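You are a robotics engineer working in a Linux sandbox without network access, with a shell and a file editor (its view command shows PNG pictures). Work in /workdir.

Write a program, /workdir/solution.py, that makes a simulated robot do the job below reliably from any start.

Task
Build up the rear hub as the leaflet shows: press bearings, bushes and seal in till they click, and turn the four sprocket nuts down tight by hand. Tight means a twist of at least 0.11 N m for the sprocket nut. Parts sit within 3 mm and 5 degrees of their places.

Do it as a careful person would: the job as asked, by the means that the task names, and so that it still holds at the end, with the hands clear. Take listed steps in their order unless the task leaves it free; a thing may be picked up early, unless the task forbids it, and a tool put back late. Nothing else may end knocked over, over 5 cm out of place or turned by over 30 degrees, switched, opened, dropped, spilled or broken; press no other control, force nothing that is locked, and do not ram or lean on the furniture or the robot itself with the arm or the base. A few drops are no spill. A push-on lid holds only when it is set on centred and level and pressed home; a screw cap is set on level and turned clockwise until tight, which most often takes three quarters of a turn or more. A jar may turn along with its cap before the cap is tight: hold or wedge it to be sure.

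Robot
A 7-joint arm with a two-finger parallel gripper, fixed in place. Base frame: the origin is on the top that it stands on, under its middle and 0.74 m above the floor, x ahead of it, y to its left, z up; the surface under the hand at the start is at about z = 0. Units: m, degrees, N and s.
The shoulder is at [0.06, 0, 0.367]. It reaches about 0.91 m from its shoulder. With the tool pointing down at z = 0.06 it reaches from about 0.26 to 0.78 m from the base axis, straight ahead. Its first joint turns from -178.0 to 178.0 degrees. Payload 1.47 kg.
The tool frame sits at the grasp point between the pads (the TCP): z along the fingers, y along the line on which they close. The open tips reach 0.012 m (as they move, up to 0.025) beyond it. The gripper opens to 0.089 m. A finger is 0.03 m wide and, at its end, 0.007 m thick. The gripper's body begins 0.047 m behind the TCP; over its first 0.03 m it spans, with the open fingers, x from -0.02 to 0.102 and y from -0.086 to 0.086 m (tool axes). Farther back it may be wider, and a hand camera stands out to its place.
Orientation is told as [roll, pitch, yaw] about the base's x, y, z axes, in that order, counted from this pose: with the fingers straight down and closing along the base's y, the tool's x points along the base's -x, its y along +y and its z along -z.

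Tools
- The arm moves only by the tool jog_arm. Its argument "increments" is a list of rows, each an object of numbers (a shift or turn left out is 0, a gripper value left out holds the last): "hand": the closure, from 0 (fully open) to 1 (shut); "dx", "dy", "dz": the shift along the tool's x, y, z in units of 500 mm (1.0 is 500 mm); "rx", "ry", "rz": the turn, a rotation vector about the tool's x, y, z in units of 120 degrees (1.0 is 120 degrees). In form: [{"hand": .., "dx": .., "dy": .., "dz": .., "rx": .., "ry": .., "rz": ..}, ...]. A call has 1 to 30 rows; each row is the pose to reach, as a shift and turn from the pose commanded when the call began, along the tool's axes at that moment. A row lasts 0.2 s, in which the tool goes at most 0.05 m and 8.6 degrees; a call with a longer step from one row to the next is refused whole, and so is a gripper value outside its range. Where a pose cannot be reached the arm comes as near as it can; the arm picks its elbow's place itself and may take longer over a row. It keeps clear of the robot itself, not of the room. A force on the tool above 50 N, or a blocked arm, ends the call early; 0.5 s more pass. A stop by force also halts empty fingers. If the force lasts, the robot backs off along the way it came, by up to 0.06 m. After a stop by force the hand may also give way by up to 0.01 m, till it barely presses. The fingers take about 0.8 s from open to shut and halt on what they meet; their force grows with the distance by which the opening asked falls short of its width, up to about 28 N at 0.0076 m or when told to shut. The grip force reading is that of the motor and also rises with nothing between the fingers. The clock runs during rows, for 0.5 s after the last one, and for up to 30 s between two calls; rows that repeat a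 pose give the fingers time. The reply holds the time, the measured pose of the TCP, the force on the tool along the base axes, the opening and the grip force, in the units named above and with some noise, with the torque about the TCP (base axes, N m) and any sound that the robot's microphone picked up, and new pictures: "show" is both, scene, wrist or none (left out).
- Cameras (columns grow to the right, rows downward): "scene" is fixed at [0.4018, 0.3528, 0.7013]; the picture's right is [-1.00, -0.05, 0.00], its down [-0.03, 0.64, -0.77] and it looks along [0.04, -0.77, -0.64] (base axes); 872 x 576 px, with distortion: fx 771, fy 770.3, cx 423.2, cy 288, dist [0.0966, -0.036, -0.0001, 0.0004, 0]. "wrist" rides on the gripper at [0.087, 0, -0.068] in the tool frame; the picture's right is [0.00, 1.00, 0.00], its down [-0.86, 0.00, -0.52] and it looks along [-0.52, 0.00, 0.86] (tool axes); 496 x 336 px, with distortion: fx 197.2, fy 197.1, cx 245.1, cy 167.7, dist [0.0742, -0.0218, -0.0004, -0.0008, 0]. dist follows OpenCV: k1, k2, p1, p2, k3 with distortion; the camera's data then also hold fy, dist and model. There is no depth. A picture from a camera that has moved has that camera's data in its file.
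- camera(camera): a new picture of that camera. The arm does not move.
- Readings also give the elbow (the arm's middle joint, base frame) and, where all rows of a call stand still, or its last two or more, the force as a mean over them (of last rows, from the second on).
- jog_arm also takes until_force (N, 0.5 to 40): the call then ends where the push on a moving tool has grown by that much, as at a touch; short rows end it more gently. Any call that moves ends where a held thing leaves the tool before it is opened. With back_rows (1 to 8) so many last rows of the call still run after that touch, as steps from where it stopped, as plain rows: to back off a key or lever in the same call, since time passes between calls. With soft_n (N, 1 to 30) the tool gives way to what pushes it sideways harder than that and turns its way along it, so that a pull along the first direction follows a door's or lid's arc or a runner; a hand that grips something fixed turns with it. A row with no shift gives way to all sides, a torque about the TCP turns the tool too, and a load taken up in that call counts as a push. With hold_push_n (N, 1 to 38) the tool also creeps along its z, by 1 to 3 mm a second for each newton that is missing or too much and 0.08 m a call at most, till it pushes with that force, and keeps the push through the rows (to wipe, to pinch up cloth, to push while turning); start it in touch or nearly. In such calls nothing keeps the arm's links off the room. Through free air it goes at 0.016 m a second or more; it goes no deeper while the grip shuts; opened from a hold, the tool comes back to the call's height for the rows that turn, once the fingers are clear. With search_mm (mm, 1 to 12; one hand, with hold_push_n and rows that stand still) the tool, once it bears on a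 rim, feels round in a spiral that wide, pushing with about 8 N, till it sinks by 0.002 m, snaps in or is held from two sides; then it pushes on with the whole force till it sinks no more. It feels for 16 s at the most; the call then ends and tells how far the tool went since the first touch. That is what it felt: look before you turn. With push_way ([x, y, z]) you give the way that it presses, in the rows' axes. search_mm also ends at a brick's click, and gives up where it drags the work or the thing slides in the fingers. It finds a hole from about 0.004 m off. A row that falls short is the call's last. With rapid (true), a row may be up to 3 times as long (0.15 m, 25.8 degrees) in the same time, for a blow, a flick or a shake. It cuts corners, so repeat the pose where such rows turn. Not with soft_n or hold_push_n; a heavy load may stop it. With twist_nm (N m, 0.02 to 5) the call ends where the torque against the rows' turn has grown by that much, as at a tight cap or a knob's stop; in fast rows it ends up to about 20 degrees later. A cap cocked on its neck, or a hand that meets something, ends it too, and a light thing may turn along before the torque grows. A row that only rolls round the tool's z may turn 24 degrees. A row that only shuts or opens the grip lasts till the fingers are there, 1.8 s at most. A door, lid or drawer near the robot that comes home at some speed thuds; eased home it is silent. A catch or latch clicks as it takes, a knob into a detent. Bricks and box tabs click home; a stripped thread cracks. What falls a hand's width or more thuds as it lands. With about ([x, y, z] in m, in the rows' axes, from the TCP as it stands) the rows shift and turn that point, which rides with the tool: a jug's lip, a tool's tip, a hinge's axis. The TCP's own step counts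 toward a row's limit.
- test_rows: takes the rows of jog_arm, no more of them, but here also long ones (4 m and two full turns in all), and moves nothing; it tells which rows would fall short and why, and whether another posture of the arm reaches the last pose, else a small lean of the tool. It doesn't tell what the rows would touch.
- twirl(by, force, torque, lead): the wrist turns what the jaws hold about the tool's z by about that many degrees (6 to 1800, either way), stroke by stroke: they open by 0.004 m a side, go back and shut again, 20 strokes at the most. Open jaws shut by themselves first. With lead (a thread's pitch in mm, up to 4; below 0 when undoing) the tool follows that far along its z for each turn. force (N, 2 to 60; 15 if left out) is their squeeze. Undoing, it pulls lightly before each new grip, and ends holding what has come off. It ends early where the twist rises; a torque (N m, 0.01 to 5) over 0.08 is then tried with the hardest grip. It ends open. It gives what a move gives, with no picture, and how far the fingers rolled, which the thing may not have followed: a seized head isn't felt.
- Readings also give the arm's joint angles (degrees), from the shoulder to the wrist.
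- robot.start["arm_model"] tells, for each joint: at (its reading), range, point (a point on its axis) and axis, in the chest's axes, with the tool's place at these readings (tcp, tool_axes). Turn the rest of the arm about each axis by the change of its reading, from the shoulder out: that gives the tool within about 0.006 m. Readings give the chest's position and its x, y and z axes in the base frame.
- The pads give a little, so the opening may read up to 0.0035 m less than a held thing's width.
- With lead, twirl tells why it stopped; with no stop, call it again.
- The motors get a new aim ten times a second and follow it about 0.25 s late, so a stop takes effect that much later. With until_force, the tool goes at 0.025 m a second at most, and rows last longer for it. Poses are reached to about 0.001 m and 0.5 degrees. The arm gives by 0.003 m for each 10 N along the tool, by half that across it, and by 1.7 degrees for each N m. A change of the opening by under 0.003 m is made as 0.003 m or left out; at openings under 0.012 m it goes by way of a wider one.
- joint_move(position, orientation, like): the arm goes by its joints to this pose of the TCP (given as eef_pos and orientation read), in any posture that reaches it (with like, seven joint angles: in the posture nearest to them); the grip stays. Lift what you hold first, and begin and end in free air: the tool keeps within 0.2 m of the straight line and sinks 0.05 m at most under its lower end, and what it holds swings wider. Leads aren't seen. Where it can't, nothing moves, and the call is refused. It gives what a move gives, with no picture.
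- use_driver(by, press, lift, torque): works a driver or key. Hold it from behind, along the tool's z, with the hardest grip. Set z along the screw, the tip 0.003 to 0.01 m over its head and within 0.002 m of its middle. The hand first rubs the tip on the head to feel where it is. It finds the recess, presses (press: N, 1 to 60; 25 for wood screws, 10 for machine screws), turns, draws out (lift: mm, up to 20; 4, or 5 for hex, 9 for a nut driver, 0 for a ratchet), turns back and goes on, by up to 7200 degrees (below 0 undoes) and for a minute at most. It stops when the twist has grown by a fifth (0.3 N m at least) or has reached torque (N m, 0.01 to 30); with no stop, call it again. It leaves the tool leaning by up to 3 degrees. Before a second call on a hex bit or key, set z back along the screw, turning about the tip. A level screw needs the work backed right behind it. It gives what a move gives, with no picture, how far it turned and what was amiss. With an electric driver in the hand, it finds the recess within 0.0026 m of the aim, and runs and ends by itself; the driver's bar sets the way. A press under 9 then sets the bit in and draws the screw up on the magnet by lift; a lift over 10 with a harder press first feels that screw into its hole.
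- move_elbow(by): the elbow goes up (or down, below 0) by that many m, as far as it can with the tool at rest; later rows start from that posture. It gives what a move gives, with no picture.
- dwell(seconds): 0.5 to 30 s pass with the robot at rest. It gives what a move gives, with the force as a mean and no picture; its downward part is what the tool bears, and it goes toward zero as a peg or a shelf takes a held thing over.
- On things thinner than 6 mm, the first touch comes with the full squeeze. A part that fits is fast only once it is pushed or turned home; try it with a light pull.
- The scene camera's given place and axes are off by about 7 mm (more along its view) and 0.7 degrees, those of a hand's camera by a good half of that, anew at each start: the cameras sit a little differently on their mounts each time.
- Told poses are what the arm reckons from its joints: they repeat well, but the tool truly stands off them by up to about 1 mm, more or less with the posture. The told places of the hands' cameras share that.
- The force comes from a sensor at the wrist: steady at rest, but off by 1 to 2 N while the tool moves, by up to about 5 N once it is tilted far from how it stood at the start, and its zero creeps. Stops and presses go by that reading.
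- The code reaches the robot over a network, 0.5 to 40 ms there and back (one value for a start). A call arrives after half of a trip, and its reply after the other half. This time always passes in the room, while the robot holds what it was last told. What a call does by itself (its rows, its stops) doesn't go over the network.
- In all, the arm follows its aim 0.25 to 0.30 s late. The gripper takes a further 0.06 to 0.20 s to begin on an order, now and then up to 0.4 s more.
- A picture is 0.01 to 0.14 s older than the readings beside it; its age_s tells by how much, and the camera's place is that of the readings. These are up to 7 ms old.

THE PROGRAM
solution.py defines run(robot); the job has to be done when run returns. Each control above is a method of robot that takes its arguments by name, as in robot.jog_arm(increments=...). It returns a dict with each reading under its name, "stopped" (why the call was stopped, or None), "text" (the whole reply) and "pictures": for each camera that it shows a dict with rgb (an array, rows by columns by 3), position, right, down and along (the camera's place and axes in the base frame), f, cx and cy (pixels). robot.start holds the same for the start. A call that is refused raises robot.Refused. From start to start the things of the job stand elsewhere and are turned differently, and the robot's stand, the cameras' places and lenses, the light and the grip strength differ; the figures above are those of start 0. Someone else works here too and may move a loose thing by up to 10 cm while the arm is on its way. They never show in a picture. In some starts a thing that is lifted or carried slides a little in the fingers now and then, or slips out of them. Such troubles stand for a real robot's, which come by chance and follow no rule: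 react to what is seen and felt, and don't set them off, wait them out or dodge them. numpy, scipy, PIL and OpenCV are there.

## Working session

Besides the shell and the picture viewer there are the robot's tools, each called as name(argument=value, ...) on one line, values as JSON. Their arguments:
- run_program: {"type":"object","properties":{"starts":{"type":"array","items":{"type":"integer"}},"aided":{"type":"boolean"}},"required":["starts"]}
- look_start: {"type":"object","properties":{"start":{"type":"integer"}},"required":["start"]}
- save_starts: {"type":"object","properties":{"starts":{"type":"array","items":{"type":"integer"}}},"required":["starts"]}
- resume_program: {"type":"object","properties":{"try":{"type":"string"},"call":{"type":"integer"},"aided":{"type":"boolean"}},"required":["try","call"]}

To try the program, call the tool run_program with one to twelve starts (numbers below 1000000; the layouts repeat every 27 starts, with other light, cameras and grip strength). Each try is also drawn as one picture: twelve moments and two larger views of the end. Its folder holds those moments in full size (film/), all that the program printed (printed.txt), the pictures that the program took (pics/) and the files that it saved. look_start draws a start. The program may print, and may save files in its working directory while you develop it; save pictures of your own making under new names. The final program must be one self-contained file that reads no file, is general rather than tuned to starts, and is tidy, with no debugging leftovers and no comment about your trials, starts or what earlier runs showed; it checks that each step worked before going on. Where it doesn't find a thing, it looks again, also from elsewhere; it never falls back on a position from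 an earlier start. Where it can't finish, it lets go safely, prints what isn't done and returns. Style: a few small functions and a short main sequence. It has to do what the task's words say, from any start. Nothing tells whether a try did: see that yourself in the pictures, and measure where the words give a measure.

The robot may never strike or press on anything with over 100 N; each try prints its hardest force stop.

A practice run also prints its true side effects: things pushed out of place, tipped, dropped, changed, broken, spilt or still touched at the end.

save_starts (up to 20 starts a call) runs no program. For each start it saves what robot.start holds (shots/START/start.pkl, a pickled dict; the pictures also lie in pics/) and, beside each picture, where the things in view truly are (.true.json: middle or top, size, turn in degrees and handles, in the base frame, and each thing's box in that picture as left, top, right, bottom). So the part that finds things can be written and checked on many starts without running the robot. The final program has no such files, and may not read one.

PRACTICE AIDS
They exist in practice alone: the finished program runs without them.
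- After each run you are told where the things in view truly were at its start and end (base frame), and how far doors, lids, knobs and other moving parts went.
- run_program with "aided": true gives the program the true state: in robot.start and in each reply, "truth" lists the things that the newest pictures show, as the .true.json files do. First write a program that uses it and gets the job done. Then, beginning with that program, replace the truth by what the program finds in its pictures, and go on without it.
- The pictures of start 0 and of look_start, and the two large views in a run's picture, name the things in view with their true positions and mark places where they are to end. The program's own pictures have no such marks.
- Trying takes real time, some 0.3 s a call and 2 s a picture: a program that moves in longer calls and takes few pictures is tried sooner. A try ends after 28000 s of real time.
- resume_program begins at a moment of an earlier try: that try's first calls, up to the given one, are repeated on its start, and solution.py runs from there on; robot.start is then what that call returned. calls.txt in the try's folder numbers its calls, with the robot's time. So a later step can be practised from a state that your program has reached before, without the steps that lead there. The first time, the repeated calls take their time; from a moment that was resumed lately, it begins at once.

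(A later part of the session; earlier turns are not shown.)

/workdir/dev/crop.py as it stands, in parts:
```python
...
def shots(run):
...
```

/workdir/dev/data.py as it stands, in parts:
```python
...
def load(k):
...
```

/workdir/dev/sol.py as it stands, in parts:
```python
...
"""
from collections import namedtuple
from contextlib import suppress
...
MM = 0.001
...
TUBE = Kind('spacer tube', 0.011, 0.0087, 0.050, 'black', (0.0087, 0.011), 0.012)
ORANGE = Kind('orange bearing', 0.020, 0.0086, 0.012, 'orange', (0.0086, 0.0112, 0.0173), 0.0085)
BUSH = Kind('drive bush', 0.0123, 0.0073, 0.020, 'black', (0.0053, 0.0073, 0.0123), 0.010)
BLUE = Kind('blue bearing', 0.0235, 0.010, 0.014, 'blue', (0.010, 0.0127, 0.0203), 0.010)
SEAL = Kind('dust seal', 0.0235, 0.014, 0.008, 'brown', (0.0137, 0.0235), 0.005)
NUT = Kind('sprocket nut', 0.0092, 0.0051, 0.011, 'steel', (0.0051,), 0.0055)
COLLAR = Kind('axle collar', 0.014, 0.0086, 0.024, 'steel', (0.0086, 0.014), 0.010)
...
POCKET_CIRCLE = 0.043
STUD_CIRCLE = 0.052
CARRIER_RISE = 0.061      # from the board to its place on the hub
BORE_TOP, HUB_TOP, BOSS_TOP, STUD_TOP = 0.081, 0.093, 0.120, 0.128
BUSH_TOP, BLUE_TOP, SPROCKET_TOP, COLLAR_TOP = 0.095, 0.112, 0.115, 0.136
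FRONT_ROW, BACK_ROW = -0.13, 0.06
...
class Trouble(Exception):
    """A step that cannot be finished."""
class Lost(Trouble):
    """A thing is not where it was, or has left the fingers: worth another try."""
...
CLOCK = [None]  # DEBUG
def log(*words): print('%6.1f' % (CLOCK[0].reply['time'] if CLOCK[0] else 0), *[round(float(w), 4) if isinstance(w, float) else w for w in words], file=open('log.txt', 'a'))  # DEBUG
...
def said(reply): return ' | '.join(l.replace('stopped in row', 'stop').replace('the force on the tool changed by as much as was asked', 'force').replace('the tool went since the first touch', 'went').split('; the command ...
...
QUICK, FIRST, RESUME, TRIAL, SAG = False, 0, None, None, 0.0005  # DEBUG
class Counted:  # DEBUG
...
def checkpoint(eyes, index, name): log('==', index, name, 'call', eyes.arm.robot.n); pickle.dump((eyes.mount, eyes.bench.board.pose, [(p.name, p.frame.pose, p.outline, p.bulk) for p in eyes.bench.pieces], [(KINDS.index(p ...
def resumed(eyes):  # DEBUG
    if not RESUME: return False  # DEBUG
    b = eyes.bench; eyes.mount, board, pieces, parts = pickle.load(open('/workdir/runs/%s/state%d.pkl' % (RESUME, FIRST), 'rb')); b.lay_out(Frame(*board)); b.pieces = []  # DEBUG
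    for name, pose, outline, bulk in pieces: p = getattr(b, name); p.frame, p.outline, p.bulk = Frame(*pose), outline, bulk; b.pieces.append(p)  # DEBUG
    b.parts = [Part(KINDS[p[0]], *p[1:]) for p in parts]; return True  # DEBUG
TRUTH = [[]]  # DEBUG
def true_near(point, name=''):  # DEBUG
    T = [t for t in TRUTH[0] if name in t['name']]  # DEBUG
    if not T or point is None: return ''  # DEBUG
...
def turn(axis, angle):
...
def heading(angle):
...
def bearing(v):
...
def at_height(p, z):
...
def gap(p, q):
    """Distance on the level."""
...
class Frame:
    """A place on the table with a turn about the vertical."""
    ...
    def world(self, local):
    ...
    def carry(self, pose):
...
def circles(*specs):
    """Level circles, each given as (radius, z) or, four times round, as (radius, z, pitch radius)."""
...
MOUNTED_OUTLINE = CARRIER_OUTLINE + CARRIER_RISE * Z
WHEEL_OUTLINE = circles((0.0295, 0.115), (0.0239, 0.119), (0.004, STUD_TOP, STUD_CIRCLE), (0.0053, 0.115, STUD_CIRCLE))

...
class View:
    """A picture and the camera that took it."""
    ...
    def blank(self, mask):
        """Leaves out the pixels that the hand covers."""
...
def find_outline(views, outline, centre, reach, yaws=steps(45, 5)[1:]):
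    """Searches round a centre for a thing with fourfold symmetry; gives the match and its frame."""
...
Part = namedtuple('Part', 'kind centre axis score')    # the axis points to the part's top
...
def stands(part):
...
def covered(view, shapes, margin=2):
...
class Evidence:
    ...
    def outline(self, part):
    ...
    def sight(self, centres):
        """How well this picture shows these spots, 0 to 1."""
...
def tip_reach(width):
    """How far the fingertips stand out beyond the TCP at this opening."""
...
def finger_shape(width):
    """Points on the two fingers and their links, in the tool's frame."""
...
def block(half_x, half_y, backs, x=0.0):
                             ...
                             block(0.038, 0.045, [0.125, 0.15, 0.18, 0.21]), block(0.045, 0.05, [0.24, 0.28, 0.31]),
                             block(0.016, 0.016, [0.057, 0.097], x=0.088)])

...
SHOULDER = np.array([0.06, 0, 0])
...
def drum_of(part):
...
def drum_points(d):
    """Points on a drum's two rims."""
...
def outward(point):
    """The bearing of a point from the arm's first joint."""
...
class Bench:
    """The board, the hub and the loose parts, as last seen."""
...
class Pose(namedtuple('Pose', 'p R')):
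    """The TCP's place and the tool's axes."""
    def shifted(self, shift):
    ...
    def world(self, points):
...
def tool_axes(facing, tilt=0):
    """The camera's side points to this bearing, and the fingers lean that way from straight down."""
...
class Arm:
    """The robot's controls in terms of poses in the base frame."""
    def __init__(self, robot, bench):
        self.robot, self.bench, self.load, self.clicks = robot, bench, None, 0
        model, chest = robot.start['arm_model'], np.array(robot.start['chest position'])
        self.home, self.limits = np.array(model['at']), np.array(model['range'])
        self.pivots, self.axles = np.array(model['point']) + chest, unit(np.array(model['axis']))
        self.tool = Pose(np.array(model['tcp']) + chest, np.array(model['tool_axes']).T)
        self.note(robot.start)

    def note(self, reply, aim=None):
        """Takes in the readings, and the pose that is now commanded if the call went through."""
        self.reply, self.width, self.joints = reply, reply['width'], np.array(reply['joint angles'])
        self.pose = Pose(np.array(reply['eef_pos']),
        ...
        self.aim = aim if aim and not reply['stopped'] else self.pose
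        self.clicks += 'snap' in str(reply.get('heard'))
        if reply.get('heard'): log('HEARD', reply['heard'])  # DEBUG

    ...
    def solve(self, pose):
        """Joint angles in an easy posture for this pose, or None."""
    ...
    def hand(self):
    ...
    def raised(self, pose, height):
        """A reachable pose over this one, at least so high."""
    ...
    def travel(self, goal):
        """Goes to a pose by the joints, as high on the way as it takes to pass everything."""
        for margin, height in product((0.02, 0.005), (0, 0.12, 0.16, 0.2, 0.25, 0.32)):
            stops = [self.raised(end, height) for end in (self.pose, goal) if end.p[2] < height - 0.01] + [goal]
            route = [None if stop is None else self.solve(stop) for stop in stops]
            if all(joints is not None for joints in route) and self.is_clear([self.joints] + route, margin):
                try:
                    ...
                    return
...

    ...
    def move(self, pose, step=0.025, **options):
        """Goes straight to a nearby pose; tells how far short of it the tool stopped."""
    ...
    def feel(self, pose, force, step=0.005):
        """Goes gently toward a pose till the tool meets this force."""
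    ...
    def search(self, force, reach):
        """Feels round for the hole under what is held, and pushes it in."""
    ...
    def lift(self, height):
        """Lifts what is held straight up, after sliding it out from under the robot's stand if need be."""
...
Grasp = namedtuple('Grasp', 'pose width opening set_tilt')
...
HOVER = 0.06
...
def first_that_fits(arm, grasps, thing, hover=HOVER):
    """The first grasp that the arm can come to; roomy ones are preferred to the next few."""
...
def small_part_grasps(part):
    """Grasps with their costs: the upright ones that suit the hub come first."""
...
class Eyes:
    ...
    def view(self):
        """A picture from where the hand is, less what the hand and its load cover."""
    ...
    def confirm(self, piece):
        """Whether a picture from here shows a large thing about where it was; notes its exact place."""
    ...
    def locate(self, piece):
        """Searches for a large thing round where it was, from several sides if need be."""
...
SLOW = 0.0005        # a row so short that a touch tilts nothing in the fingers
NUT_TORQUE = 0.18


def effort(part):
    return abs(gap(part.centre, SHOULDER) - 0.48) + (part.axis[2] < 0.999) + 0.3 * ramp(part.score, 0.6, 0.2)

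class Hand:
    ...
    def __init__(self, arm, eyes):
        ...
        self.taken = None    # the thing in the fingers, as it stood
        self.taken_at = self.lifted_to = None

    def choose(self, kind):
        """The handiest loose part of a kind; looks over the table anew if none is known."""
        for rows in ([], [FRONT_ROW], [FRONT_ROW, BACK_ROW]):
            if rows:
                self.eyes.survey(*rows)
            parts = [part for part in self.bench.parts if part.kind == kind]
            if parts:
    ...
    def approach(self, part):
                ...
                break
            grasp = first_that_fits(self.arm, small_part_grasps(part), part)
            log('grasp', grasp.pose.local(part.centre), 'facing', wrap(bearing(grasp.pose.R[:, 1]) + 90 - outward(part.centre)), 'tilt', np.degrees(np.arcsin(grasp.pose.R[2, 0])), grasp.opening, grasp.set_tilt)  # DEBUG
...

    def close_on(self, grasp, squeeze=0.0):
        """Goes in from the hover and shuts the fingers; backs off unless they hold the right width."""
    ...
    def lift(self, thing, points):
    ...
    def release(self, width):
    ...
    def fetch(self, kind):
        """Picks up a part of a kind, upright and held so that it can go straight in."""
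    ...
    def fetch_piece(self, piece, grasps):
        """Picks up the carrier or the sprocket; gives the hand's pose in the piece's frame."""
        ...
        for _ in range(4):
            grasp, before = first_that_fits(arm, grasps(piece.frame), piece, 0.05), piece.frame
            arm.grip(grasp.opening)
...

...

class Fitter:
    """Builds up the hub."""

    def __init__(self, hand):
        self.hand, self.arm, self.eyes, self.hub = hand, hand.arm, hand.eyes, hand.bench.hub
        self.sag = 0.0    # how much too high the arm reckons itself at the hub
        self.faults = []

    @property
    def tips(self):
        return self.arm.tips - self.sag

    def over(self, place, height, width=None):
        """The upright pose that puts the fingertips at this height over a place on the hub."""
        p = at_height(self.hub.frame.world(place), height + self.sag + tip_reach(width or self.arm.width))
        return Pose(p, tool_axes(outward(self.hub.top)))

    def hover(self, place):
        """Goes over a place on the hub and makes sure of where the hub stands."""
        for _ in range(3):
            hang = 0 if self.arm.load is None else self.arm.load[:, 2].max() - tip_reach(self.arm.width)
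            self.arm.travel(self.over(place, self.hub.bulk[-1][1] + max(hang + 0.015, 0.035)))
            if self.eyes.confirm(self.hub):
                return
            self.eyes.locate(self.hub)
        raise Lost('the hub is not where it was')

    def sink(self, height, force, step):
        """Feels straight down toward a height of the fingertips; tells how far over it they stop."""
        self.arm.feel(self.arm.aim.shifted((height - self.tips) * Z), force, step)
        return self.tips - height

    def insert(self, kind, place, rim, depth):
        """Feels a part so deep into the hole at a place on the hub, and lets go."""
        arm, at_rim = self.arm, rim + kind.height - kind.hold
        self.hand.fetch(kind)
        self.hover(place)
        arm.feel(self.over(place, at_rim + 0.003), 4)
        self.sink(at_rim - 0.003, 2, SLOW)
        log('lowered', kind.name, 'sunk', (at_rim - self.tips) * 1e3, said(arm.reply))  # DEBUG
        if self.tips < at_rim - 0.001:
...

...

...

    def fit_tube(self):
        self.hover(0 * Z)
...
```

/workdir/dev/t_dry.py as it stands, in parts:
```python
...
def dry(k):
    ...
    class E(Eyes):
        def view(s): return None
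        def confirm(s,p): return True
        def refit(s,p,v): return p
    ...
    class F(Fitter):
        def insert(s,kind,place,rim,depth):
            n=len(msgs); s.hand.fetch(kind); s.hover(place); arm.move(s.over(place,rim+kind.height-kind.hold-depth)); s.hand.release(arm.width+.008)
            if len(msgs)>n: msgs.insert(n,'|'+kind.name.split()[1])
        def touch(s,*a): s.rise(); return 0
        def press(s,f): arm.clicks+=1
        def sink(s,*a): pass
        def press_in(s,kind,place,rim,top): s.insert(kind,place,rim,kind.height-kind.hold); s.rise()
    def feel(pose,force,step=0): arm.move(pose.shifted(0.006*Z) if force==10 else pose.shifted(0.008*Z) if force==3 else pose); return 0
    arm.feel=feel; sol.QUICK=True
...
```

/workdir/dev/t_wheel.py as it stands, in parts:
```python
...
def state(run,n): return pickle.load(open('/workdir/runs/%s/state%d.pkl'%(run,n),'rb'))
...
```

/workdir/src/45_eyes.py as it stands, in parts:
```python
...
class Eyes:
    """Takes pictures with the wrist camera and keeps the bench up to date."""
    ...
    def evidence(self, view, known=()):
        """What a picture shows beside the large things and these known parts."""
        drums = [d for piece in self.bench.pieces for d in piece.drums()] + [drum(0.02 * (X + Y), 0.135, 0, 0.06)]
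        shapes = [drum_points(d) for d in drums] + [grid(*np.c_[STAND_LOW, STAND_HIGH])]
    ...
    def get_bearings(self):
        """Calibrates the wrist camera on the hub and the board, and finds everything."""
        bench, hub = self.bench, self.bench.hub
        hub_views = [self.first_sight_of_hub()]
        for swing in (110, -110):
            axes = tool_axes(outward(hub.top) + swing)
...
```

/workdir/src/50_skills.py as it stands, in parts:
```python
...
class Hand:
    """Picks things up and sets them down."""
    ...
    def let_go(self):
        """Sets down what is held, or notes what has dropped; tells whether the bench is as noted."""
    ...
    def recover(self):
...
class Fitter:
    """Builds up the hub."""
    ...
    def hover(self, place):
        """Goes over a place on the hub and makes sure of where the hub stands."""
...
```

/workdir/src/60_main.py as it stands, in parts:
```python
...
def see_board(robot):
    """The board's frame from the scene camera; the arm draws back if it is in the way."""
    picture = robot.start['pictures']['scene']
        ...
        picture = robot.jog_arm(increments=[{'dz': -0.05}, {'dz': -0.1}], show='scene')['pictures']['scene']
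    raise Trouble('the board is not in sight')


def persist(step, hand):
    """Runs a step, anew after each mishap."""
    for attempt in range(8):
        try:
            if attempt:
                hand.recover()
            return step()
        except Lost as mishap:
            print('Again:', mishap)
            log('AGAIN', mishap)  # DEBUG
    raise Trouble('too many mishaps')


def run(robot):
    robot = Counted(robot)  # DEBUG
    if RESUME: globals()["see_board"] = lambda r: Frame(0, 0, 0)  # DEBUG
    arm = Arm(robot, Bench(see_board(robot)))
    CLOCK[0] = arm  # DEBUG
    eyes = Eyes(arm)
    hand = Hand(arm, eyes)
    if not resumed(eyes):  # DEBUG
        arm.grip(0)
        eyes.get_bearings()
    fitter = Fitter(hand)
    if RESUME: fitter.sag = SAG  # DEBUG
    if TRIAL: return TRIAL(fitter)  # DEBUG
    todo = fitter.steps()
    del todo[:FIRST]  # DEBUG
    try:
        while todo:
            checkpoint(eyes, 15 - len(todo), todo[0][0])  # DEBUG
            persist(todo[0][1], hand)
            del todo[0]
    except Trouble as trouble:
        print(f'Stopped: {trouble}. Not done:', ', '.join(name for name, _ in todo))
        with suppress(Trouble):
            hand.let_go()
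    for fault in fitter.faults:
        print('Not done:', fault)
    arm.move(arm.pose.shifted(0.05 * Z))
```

```bash
cd /workdir; cp -r src dev/src_ctx5a; python - <<'E'
import re
def sub(path,old,new,n=1):
    s=open(path).read(); assert s.count(old)>=1,(path,old); open(path,'w').write(s.replace(old,new) if n==0 else s.replace(old,new,n))
sub('src/00_head.py','from collections import namedtuple','from collections import Counter, namedtuple')
sub('src/28_hand.py','block(0.016, 0.016, [0.057, 0.097], x=0.088)])','block(0.016, 0.016, [0.057, 0.097], x=0.088),\n                             block(0.011, 0.018, [0.085, 0.106, 0.128], x=-0.049)])')
sub('src/10_geometry.py',"WHEEL_OUTLINE = circles((0.0295, 0.115), (0.0239, 0.119), (0.004, STUD_TOP, STUD_CIRCLE), (0.0053, 0.115, STUD_CIRCLE))",
"WHEEL_OUTLINE = circles((0.0295, SPROCKET_TOP), (0.0237, BOSS_TOP), (0.0137, BOSS_TOP),\n                        (0.004, STUD_TOP, STUD_CIRCLE), (0.0053, SPROCKET_TOP, STUD_CIRCLE))")
a='src/35_arm.py'
sub(a,"self.robot, self.bench, self.load, self.clicks = robot, bench, None, 0","self.robot, self.bench, self.load, self.sounds = robot, bench, None, Counter()")
sub(a,"self.clicks += 'snap' in str(reply.get('heard'))","self.sounds.update(str(reply.get('heard')).split(', '))")
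sub(a,"""        for margin, height in product((0.02, 0.005), (0, 0.12, 0.16, 0.2, 0.25, 0.32)):
            stops = [self.raised(end, height) for end in (self.pose, goal) if end.p[2] < height - 0.01] + [goal]
""","""        ahead = outward(goal.p)
        detour = Pose(SHOULDER + 0.42 * heading(ahead) + 0.24 * Z, tool_axes(ahead))
        for by_way_of, margin, height in product(([], [detour]), (0.02, 0.005), (0, 0.12, 0.16, 0.2, 0.25, 0.32)):
            up, down = ([self.raised(end, height)] if end.p[2] < height - 0.01 else [] for end in (self.pose, goal))
            stops = up + by_way_of + down + [goal]
""")
s='src/50_skills.py'
sub(s,"""        self.taken_at = self.lifted_to = None
""","""        self.taken_at = self.lifted_to = None
        self.misses = []     # poses at which the fingers failed to take hold

    def best_grasp(self, grasps, thing, hover=HOVER):
        def missed(pose):
            return any(gap(pose.p, miss.p) < 0.02 and np.abs(pose.R - miss.R).max() < 0.3 for miss in self.misses)
        return first_that_fits(self.arm, [(cost + 12 * missed(g.pose), g) for cost, g in grasps], thing, hover)
""")
sub(s,"first_that_fits(self.arm, small_part_grasps(part), part)","self.best_grasp(small_part_grasps(part), part)")
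sub(s,"first_that_fits(arm, grasps(piece.frame), piece, 0.05)","self.best_grasp(grasps(piece.frame), piece, 0.05)")
sub(s,"""            return True
        arm.grip(grasp.opening)
""","""            return True
        self.misses.append(grasp.pose)
        arm.grip(grasp.opening)
""")
t=open(s).read(); t=t[:t.index('class Fitter:')]
t=t.replace("NUT_TORQUE = 0.18\n","""NUT_TORQUE = 0.18
NUT_GRIP = 0.1213    # fingertips this high hold a nut all the way down, and clear the carrier's boss
POCKETS, STUDS = (radius * heading(45 + 90 * np.arange(4)) for radius in (POCKET_CIRCLE, STUD_CIRCLE))
CENTRE = np.zeros(3)
""")
t+='''class Fitter:
    """Builds up the hub."""

    def __init__(self, hand):
        self.hand, self.arm, self.eyes, self.hub = hand, hand.arm, hand.eyes, hand.bench.hub
        self.sag = 0.0      # how much too high the arm reckons itself at the hub
        self.clicked = 0    # the number of parts that have been pressed in
        self.faults = []

    @property
    def tips(self):
        return self.arm.tips - self.sag

    @property
    def top(self):
        return self.hub.bulk[-1][1]

    def over(self, place, height, width=None):
        """The upright pose that puts the fingertips at this height over a place on the hub."""
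        p = at_height(self.hub.frame.world(place), height + self.sag + tip_reach(width or self.arm.width))
        return Pose(p, tool_axes(outward(self.hub.top)))

    def check_hub(self):
        """Goes over the hub and makes sure of where it stands."""
        hang = 0 if self.arm.load is None else self.arm.load[:, 2].max() - tip_reach(self.arm.width)
        for _ in range(3):
            above = self.over(CENTRE, self.top + max(hang + 0.015, 0.035))
            self.arm.travel(above.shifted(-0.035 * above.R[:, 0]))
            if self.eyes.confirm(self.hub):
                return
            self.eyes.locate(self.hub)
        raise Lost('the hub is not where it was')

    def sink(self, height, force, step):
        """Feels straight down toward a height of the fingertips; tells how far over it they stop."""
        self.arm.feel(self.arm.aim.shifted((height - self.tips) * Z), force, step)
        return self.tips - height

    def rise(self):
        """Takes the empty fingers straight up, clear of the hub."""
        self.arm.move(self.arm.aim.shifted(max(self.top + 0.009 - self.tips, 0) * Z))

    def touch(self, place, height, width=0.0):
        """Sets the fingertips lightly on a place of the hub; tells how far over this height they bear."""
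        self.rise()
        self.arm.grip(width)
        self.arm.move(self.over(place, self.top + 0.009))
        self.sink(height - 0.004, 3, 2 * SLOW)
        log('touch', 'off', (self.tips - height) * 1e3, said(self.arm.reply))  # DEBUG
        return self.tips - height

    def press(self, force):
        self.sink(self.tips - 0.02, force, 0.002)
        log('press', force, self.tips, said(self.arm.reply))  # DEBUG

    def insert(self, kind, place, rim, depth):
        """Feels a part so deep into the hole at a place on the hub, and lets go."""
        arm, at_rim = self.arm, rim + kind.height - kind.hold
        self.hand.fetch(kind)
        self.check_hub()
        arm.move(self.over(place, self.tips))
        self.sink(at_rim + 0.003, 4, 0.005)
        self.sink(at_rim - 0.003, 2, SLOW)
        log('lowered', kind.name, 'sunk', (at_rim - self.tips) * 1e3, said(arm.reply))  # DEBUG
        if self.tips < at_rim - 0.001:
            self.sink(at_rim - depth - 0.002, 3, max(depth / 12, SLOW))
            log('  on, short', (self.tips - at_rim + depth) * 1e3, said(arm.reply))  # DEBUG
        if self.tips > at_rim - depth + 0.0013:
            arm.search(3, 0.004)
            log('  searched, short', (self.tips - at_rim + depth) * 1e3, (arm.pose.p - self.over(place, rim).p)[:2] * 1e3, said(arm.reply))  # DEBUG
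        if abs(self.tips - at_rim + depth) > 0.0018:
            raise Lost(f'the {kind.name} does not go in')
        self.hand.release(max(arm.width, 2 * kind.radius) + 0.008)

    def take_out(self, kind, place, rim):
        """Lifts out a part that has jammed in its hole, if it still stands out of it."""
        width = 2 * kind.radius
        self.rise()
        self.arm.grip(width + 0.014)
        if self.hand.close_on(Grasp(self.over(place, rim + 0.001, width), width, width + 0.014, 0)):
            part = Part(kind, at_height(self.arm.pose.p, rim + 0.002), Z, 1)
            self.hand.lift(part, drum_points(drum_of(part)))
            raise Lost(f'the {kind.name} went in askew')

    def press_in(self, kind, place, rim, top):
        """Sets a part into its hole and presses it till it clicks; its top is then at this height."""
        width = 0.02 if kind is SEAL else 0
        self.insert(kind, place, rim, kind.height - kind.hold)
        snaps = self.arm.sounds['snap']
        if self.touch(place, top, width) > 0.004:
            self.press(6)
        if self.tips > top + 0.004:
            self.take_out(kind, place, rim)
            self.touch(place, top, width)
        for force in (34, 38, 40):
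            self.press(force)
            if self.arm.sounds['snap'] > snaps:
                self.clicked += 1
                return self.rise()
        if abs(self.tips - top) > 0.002:
            raise Trouble(f'the {kind.name} does not go home')
        self.faults.append(f'a {kind.name} is in, but did not click')
        self.rise()

    def all_hold(self):
        """Whether the parts that were pressed in still hold; a bush that has popped is pressed anew by its stud."""
        for place in [*STUDS, *STUDS]:
            if self.arm.sounds['snap'] - self.arm.sounds['pop'] >= self.clicked:
                return True
            self.touch(place, STUD_TOP)
            self.press(38)
            self.rise()
        return False

    def mount(self, piece, grasps, rise, entry):
        """Puts the carrier or the sprocket on, so much higher than it stood; its pins or studs meet earlier by entry."""
        arm = self.arm
        arm.grip(0.06)
        self.check_hub()
        grip = self.hand.fetch_piece(piece, grasps)
        x, y, yaw = self.hub.frame.pose
        poses = [Frame(x, y, yaw + quarter).carry(grip).shifted((rise + self.sag) * Z) for quarter in range(0, 360, 90)]
        poses = [pose for pose in poses if all(arm.solve(pose.shifted(z * Z)) is not None for z in (0, entry + 0.025))]
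        if not poses:
            raise Lost('the hub is out of reach')
        seat = min(poses, key=lambda pose: np.abs(arm.solve(pose)[[2, 4, 6]]).sum())
        arm.travel(seat.shifted((entry + 0.025) * Z))
        self.eyes.view()  # DEBUG
        for twist in (0, 1.2, -1.2):
            arm.feel(Pose(seat.p + (entry + 0.004) * Z, turn(Z, twist) @ seat.R), 4)
            arm.feel(arm.aim.shifted(-0.011 * Z), 2.5, SLOW)
            log('entered', piece.name, (arm.pose.p - seat.p) * 1e3, said(arm.reply))  # DEBUG
            if arm.pose.p[2] > seat.p[2] + entry - 0.004:
                arm.search(4, 0.004)
                log('searched', (arm.pose.p - seat.p) * 1e3, said(arm.reply))  # DEBUG
            if arm.pose.p[2] < seat.p[2] + entry - 0.004:
                arm.feel(Pose(at_height(arm.pose.p, seat.p[2] - 0.002), arm.aim.R), 5, 2 * SLOW)
                log('mounted', piece.name, (arm.pose.p - seat.p) * 1e3, said(arm.reply))  # DEBUG
                return self.hand.release(arm.width + 0.009)
        raise Lost(f'the {piece.name} does not go on')

    def press_flat(self, name, radius, height):
        """Feels round a face between the studs, and presses where it stands proud of this height."""
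        for side in (0, 90, 180, 270, 0, 90, 180, 270):
            if self.touch(radius * heading(side), height) < 0.002:
                level = level + 1 if side else 1
        return

    def fit_tube(self):
        self.check_hub()
        self.sag += self.touch(0.026 * X, HUB_TOP)
        self.rise()
        self.insert(TUBE, CENTRE, BORE_TOP, BORE_TOP + TUBE.height - TUBE.hold - HUB_TOP)
        self.rise()

    def fit_carrier(self):
        self.mount(self.hand.bench.carrier, carrier_grasps, CARRIER_RISE, 0.014)
        self.hub.outline, self.hub.bulk = MOUNTED_OUTLINE, self.hub.bulk + [(0.065, 0.11), (0.057, 0.129)]
        self.press_flat('carrier', CARRIER_TOP)
        self.all_hold()

    def fit_sprocket(self):
        self.mount(self.hand.bench.sprocket, sprocket_grasps, BOSS_TOP - 0.0325, 0.009)
        self.hub.outline, self.hub.bulk = WHEEL_OUTLINE, self.hub.bulk[:2] + [(0.077, 0.116), (0.062, 0.129)]
        self.press_flat('sprocket', SPROCKET_TOP)

    def tighten(self):
        """Turns the nut between the fingers till the twist rises with the fingers clear of the carrier's boss."""
        arm, stud = self.arm, self.arm.pose.p
        for _ in range(8):
            upright = tool_axes(bearing(arm.pose.R[:, 0]))
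            arm.feel(Pose(at_height(stud, arm.pose.p[2] + NUT_GRIP - self.tips), upright), 4, 0.002)
            log('regrip', self.tips, arm.width, said(arm.reply))  # DEBUG
            arm.note(arm.robot.twirl(by=760, torque=NUT_TORQUE, lead=0.01))
            log('twirl', self.tips, (arm.pose.p - stud)[:2] * 1e3, arm.reply['force'], said(arm.reply))  # DEBUG
            if 'torque' in str(arm.reply['stopped']) and self.tips > BOSS_TOP + 0.0003:
                return True
            arm.grip(2 * NUT.radius + 0.009)
        return False

    def fit_nut(self, place):
        self.insert(NUT, place, STUD_TOP, 0.0038)
        self.hub.outline = self.hub.outline[:, gap(self.hub.outline[0], place) > 0.01]
        if QUICK: return self.rise()  # DEBUG
        tight = self.tighten()
        self.rise()
        self.arm.travel(self.over(place, self.top + 0.02))
        if abs(self.touch(place, SPROCKET_TOP + NUT.height, 0.009)) > 0.002 or not tight:
            self.faults.append('a sprocket nut is not tight')
        self.rise()

    def fit_collar(self):
        if not self.all_hold():
            self.faults.append('a pressed part has come loose')
        self.insert(COLLAR, CENTRE, BOSS_TOP, BOSS_TOP - BLUE_TOP)
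        self.hub.bulk = self.hub.bulk + [(0.015, 0.137)]
        self.touch(CENTRE, COLLAR_TOP)
        self.press(10)
        if abs(self.tips - COLLAR_TOP) > 0.002:
            self.faults.append('the axle collar is not home')
        self.rise()

    def steps(self):
        return [('spacer tube', self.fit_tube),
                ('orange bearing', partial(self.press_in, ORANGE, CENTRE, HUB_TOP, HUB_TOP)),
                *[('drive bush', partial(self.press_in, BUSH, place, HUB_TOP, BUSH_TOP)) for place in POCKETS],
                ('carrier', self.fit_carrier),
                ('blue bearing', partial(self.press_in, BLUE, CENTRE, BOSS_TOP, BLUE_TOP)),
                ('dust seal', partial(self.press_in, SEAL, CENTRE, BOSS_TOP, BOSS_TOP)),
                ('sprocket', self.fit_sprocket),
                *[('sprocket nut', partial(self.fit_nut, place)) for place in STUDS],
                ('axle collar', self.fit_collar)]


'''
old=t[t.index('    def press_flat'):t.index('    def fit_tube')]
t=t.replace(old,'''    def press_flat(self, name, height):
        """Feels a face between the studs, and presses where it is above this height, till two sides in a row are down."""
        was_down = False
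        for side in (0, 180, 90, 270, 0, 180):
            is_down = self.touch(0.054 * heading(side), height) < 0.0017
            if is_down and was_down:
                return self.rise()
            if not is_down:
                self.press(15)
            was_down = is_down
        raise Trouble(f'the {name} does not lie flat')

''')
open(s,'w').write(t)
sub('src/00_head.py',"BUSH_TOP, BLUE_TOP, SPROCKET_TOP, COLLAR_TOP = 0.095, 0.112, 0.115, 0.136","BUSH_TOP, CARRIER_TOP, BLUE_TOP, SPROCKET_TOP, COLLAR_TOP = 0.095, 0.109, 0.112, 0.115, 0.136")
E
dev/build.sh; cd dev; cat > t_wheel2.py <<'E'
from t_wheel import *
import sol
OUT={'old':circles((0.0295, 0.115), (0.0239, 0.119), (0.004, STUD_TOP, STUD_CIRCLE), (0.0053, 0.115, STUD_CIRCLE)),'new':WHEEL_OUTLINE,
 'noseal':circles((0.0295, SPROCKET_TOP), (0.0237, BOSS_TOP),(0.004, STUD_TOP, STUD_CIRCLE), (0.0053, SPROCKET_TOP, STUD_CIRCLE)),
 'boss':circles((0.0295, SPROCKET_TOP),(0.029, BOSS_TOP), (0.0237, BOSS_TOP),(0.004, STUD_TOP, STUD_CIRCLE), (0.0053, SPROCKET_TOP, STUD_CIRCLE))}
for run,spec in (('023_start0',((484.1,0),(667.9,1),(764.6,2),(973.1,3))),('023_start17',((458.9,0),(640.3,1),(874.9,2),(1099.0,3))),('023_start9',((447.3,0),(651,1),(836.9,2),(1238.8,4))),('023_start2',((537.2,0),(724.7,1),(938.6,2),(1148.1,3),(1334.5,4)))):
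    mount,board,pieces,parts=state(run,10); hub=Frame(*pieces[0][1]); S=shots(run)
    for t,n in spec:
        s=min(S,key=lambda s:abs(s['time']-t)); v=View(s,mount); P=Pose(s['p'],s['R'])
        shapes=[finger[i:i+30] for finger in finger_shape(s['width']) for i in range(0,len(finger)-15,15)]+[block(0.03,0.045,[0.045,0.06])]+([] if s['load'] is None else [s['load']])
        v.blank(covered(v,[P.world(x) for x in shapes])); row=[]
        for name,o in OUT.items():
            for p in STUDS[:n]: o=o[:,gap(o[0],p)>0.01]
            m,f=find_outline([v],o,hub.origin,0.01,hub.yaw+steps(6,3)); row.append('%s %.2f %s'%(name,m,((f.pose-hub.pose)*[1e3,1e3,1]).round(1)))
        print(run[4:],n,' | '.join(row))
E
python t_wheel2.py
```

```text
start0 0 old 0.52 [-0.2 -0.3  0.2] | new 0.54 [-0.1 -0.2  0.1] | noseal 0.52 [-0.1 -0.2  0.1] | boss 0.53 [-0.1 -0.2  0.1]
start0 1 old 0.70 [-0.1  0.2 -0. ] | new 0.73 [-0.1  0.3  0. ] | noseal 0.70 [-0.1  0.3  0. ] | boss 0.73 [-0.1  0.2 -0. ]
start0 2 old 0.68 [ 0.2  0.6 -0.4] | new 0.69 [ 0.3  0.7 -0.5] | noseal 0.68 [ 0.2  0.8 -0.4] | boss 0.67 [ 0.2  0.7 -0.4]
start0 3 old 0.85 [ 0.6  0.6 -1.1] | new 0.85 [ 0.8  0.6 -1.3] | noseal 0.84 [ 0.8  0.7 -1.3] | boss 0.87 [ 0.2 -0.2 -0.4]
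start17 0 old 0.69 [ 0.  -0.3  0.1] | new 0.71 [-0.  -0.2  0.1] | noseal 0.69 [-0.  -0.3  0.1] | boss 0.70 [ 0.  -0.3  0.1]
start17 1 old 0.69 [-0.1  0.1 -0.4] | new 0.71 [-0.1  0.2 -0.4] | noseal 0.69 [-0.1  0.1 -0.4] | boss 0.71 [-0.2 -0.1 -0.4]
start17 2 old 0.62 [ 0.1  0.5 -0.2] | new 0.61 [ 0.1  0.6 -0.2] | noseal 0.60 [ 0.   0.6 -0.1] | boss 0.63 [ 0.   0.4 -0.1]
start17 3 old 0.79 [ 0.1 -0.3 -0.1] | new 0.80 [-0.1 -0.2 -0.3] | noseal 0.79 [ 0.  -0.4 -0. ] | boss 0.82 [ 0.5 -0.6  0.4]
start9 0 old 0.66 [ 0.3 -0.6 -0.1] | new 0.68 [ 0.3 -0.7 -0. ] | noseal 0.66 [ 0.4 -0.7 -0.1] | boss 0.67 [ 0.5 -0.7 -0.1]
start9 1 old 0.71 [ 0.1 -0.9 -0.2] | new 0.72 [ 0.2 -0.8 -0.3] | noseal 0.70 [ 0.1 -0.9 -0.2] | boss 0.73 [ 0.1 -1.1 -0. ]
start9 2 old 0.66 [-0.1 -0.7  0.8] | new 0.66 [-0.1 -0.7  0.8] | noseal 0.65 [-0.2 -0.9  0.9] | boss 0.68 [-0.1 -1.7  1.4]
start9 4 old 0.90 [-0.1 -1.5  4.3] | new 0.85 [-0.2 -1.6 -4.6] | noseal 0.89 [-0.  -1.6 -6.3] | boss 0.89 [  0.5  -1.9 -17.8]
start2 0 old 0.67 [ 0.2 -0.5  0. ] | new 0.69 [ 0.  -0.6  0.1] | noseal 0.66 [ 0.3 -0.5  0. ] | boss 0.69 [ 0.4 -0.6 -0. ]
start2 1 old 0.68 [ 0.6 -0.  -0.1] | new 0.70 [ 0.7  0.  -0.2] | noseal 0.67 [ 0.7 -0.1 -0.1] | boss 0.68 [ 0.7 -0.1 -0.1]
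start2 2 old 0.59 [0.2 0.5 0.3] | new 0.59 [0.2 0.5 0.3] | noseal 0.59 [0.2 0.5 0.3] | boss 0.62 [0.2 0.4 0.3]
start2 3 old 0.81 [ 0.6 -0.5  0. ] | new 0.81 [ 0.7 -0.6  0. ] | noseal 0.81 [ 0.7 -0.6  0.1] | boss 0.85 [ 0.6 -0.9  0.5]
start2 4 old 0.88 [ 0.4 -0.4  1.4] | new 0.84 [ 0.6 -0.4  1.4] | noseal 0.87 [ 0.6 -0.4  1.5] | boss 0.87 [ 0.6 -0.6  4.4]
```

```bash
cd /workdir; python - <<'E'
def sub(path,old,new):
    s=open(path).read(); assert s.count(old)==1,(path,old,s.count(old)); open(path,'w').write(s.replace(old,new))
s='src/50_skills.py'
sub(s,"""        self.rise()
        self.arm.travel(self.over(place, self.top + 0.02))
""","")
sub(s,"self.hand, self.arm, self.eyes, self.hub = hand, hand.arm, hand.eyes, hand.bench.hub","self.hand, self.arm, self.eyes, self.bench = hand, hand.arm, hand.eyes, hand.bench")
sub(s,"""    @property
    def tips(self):
        return self.arm.tips - self.sag
""","""    @property
    def hub(self):
        return self.bench.hub

    @property
    def tips(self):
        return self.arm.tips - self.sag
""")
t=open(s).read().replace('self.hand.bench.','self.bench.'); open(s,'w').write(t)
m='src/60_main.py'; t=open(m).read(); t=t[:t.index('def persist')]+'''def persist(step, hand):
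    """Runs a step, anew after each mishap."""
    for attempt in range(8):
        try:
            if attempt:
                hand.recover()
            return step()
        except (Lost, hand.arm.robot.Refused) as mishap:
            print('Trying again:', mishap)
            log('AGAIN', mishap)  # DEBUG
    raise Trouble('too many mishaps')


def run(robot):
    robot = Counted(robot)  # DEBUG
    if RESUME: globals()["see_board"] = lambda r: Frame(0, 0, 0)  # DEBUG
    board = see_board(robot)
    if not board:
        return print('The parts board is not in sight. Nothing is done.')
    arm = Arm(robot, Bench(board))
    CLOCK[0] = arm  # DEBUG
    eyes = Eyes(arm)
    hand = Hand(arm, eyes)
    fitter = Fitter(hand)
    todo = [('finding the parts', eyes.get_bearings), *fitter.steps()]
    if resumed(eyes): fitter.sag = SAG; del todo[:FIRST + 1]  # DEBUG
    if TRIAL: return TRIAL(fitter)  # DEBUG
    try:
        while todo:
            checkpoint(eyes, 15 - len(todo), todo[0][0])  # DEBUG
            persist(todo[0][1], hand)
            del todo[0]
    except Trouble as trouble:
        print(f'Stopped: {trouble}.')
        with suppress(Trouble):
            hand.let_go()
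    arm.move(arm.pose.shifted(0.05 * Z))
    left = fitter.faults + [name for name, _ in todo]
    print('Not done: ' + ', '.join(left) if left else 'The hub is built.')
'''
t=t.replace("    raise Trouble('the board is not in sight')\n","    return None\n").replace("the arm draws back if it is in the way.","the arm draws back if it is in the way. None if it is not found.")
open(m,'w').write(t)
sub('src/45_eyes.py',"""        bench, hub = self.bench, self.bench.hub
        hub_views""","""        bench, hub = self.bench, self.bench.hub
        self.arm.grip(0)
        hub_views""")
d='dev/t_dry.py'
sub(d,"s.hover(place);","s.check_hub();")
sub(d,"def press(s,f): arm.clicks+=1","def press(s,f): pass")
sub(d,"arm.move(pose.shifted(0.006*Z) if force==10 else pose.shifted(0.008*Z) if force==3 else pose)","arm.move(pose.shifted(0.002*Z) if step==0.001 else pose.shifted(0.008*Z) if force==3 else pose)")
E
cat > dev/tr5.py <<'E'
RESUME='023_start8';FIRST=6;SAG=-0.0002
def TRIAL(f):
    arm,eyes=f.arm,f.eyes
    def tell(tag,name):
        r=arm.robot.camera(camera='wrist')
        log(tag,arm.reply['moment'],dict(arm.sounds),[(t['centre'],t['tilt'],t['yaw']) for t in r['truth'] if t['name'].endswith(name) and t['centre'][2]>.05])
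    f.fit_carrier(); tell('on','carrier')
    for dy in (1.3,-1.3,1.8):
        if arm.sounds['pop']>arm.sounds['snap']: break
        arm.grip(0.067); arm.move(f.over(CENTRE,0.14,0.058)); arm.move(Pose(arm.aim.p,tool_axes(f.hub.frame.yaw-90)))
        arm.feel(arm.aim.shifted(-0.029*Z),5); arm.grip(0); arm.move(arm.aim.shifted(dy*MM*Y)); arm.move(arm.aim.shifted(0.006*Z),step=0.003); arm.grip(0.067); tell('popped','carrier'); f.rise()
    f.press_flat('carrier',CARRIER_TOP); log('holds',f.all_hold()); tell('mended','carrier')
    for name,step in f.steps()[7:12]:
        log('==',name); persist(step,f.hand)
        if 'nut' in name:
            place=STUDS[0] if len(f.hub.outline[0])>len(WHEEL_OUTLINE[0])-40 else STUDS[1]
            arm.grip(0.028); arm.move(f.over(place,f.top+0.009)); f.sink(NUT_GRIP,4,0.002); arm.grip(0); tell('gripped %.4f'%arm.width,'nut')
            for sign in (1,)*8+(-1,)*8 if place[0]>0 else ():
                arm.move(Pose(arm.aim.p,arm.aim.R@turn(Z,3*sign))); arm.note(arm.robot.dwell(seconds=0.5),arm.aim); tell('turn %d %.1f'%(sign,bearing(arm.pose.R[:,0])),'nut')
            arm.grip(0.028); f.rise()
E
dev/build.sh "$(cat dev/tr5.py)"; cd dev; (python t_dry.py > dry.txt 2>&1 &)
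```

```text
(no output)
```

resume_program(try="023_start8", call=254, aided=true)

```text
start 8: the program ran to its end; ended at 1136 s after 307 calls; force stops 0; side effects: none; picture: runs/027_start8/film.png
truly, at the start (base frame, m): rear hub middle [0.479, -0.222, 0.056], turned -46.0 degrees; dark spacer tube middle [0.476, -0.454, 0.043], turned 53.0 degrees; sprocket carrier middle [0.651, -0.361, 0.043], turned -46.0 degrees; short axle collar middle [0.345, -0.344, 0.03], turned -19.0 degrees; gold chain sprocket middle [0.329, -0.068, 0.035], turned -46.0 degrees; orange wheel bearing middle [0.468, -0.371, 0.024], turned 43.0 degrees; rubber drive bush middle [0.4, -0.394, 0.028], turned 92.0 degrees; rubber drive bush middle [0.391, -0.506, 0.012], turned -92.0 degrees; rubber drive bush middle [0.448, -0.549, 0.01], turned -82.0 degrees; rubber drive bush middle [0.591, -0.614, 0.01], turned 68.0 degrees; blue carrier bearing middle [0.547, -0.434, 0.025], turned -46.0 degrees; brown dust seal middle [0.613, -0.483, 0.022], turned 70.0 degrees; sprocket nut middle [0.163, -0.186, 0.024], turned -55.0 degrees; sprocket nut middle [0.211, -0.179, 0.024], turned -46.0 degrees; sprocket nut middle [0.213, -0.237, 0.024], turned 78.0 degrees; sprocket nut middle [0.285, -0.309, 0.024], turned -170.0 degrees
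truly, at the end (base frame, m): rear hub middle [0.479, -0.222, 0.056], turned -46.0 degrees; dark spacer tube middle [0.48, -0.222, 0.055], turned 78.0 degrees; sprocket carrier middle [0.479, -0.221, 0.104], turned -46.0 degrees; short axle collar middle [0.346, -0.344, 0.03], turned -19.0 degrees; gold chain sprocket middle [0.478, -0.221, 0.112], turned -136.0 degrees; orange wheel bearing middle [0.479, -0.222, 0.087], turned 56.0 degrees; blue carrier bearing middle [0.479, -0.221, 0.105], turned -30.0 degrees; brown dust seal middle [0.479, -0.221, 0.116], turned 88.0 degrees; sprocket nut middle [0.163, -0.186, 0.024], turned -55.0 degrees; sprocket nut middle [0.211, -0.179, 0.024], turned -46.0 degrees; sprocket nut middle [0.427, -0.221, 0.121], turned 90.0 degrees; sprocket nut middle [0.48, -0.169, 0.121], turned -161.0 degrees; hub parts board middle [0.443, -0.257, 0.016], turned -46.0 degrees; hub leaflet middle [0.671, -0.082, 0.133], turned -46.0 degrees
Trying again: the fingers missed the dust seal
Trying again: the part slipped out of the fingers
```

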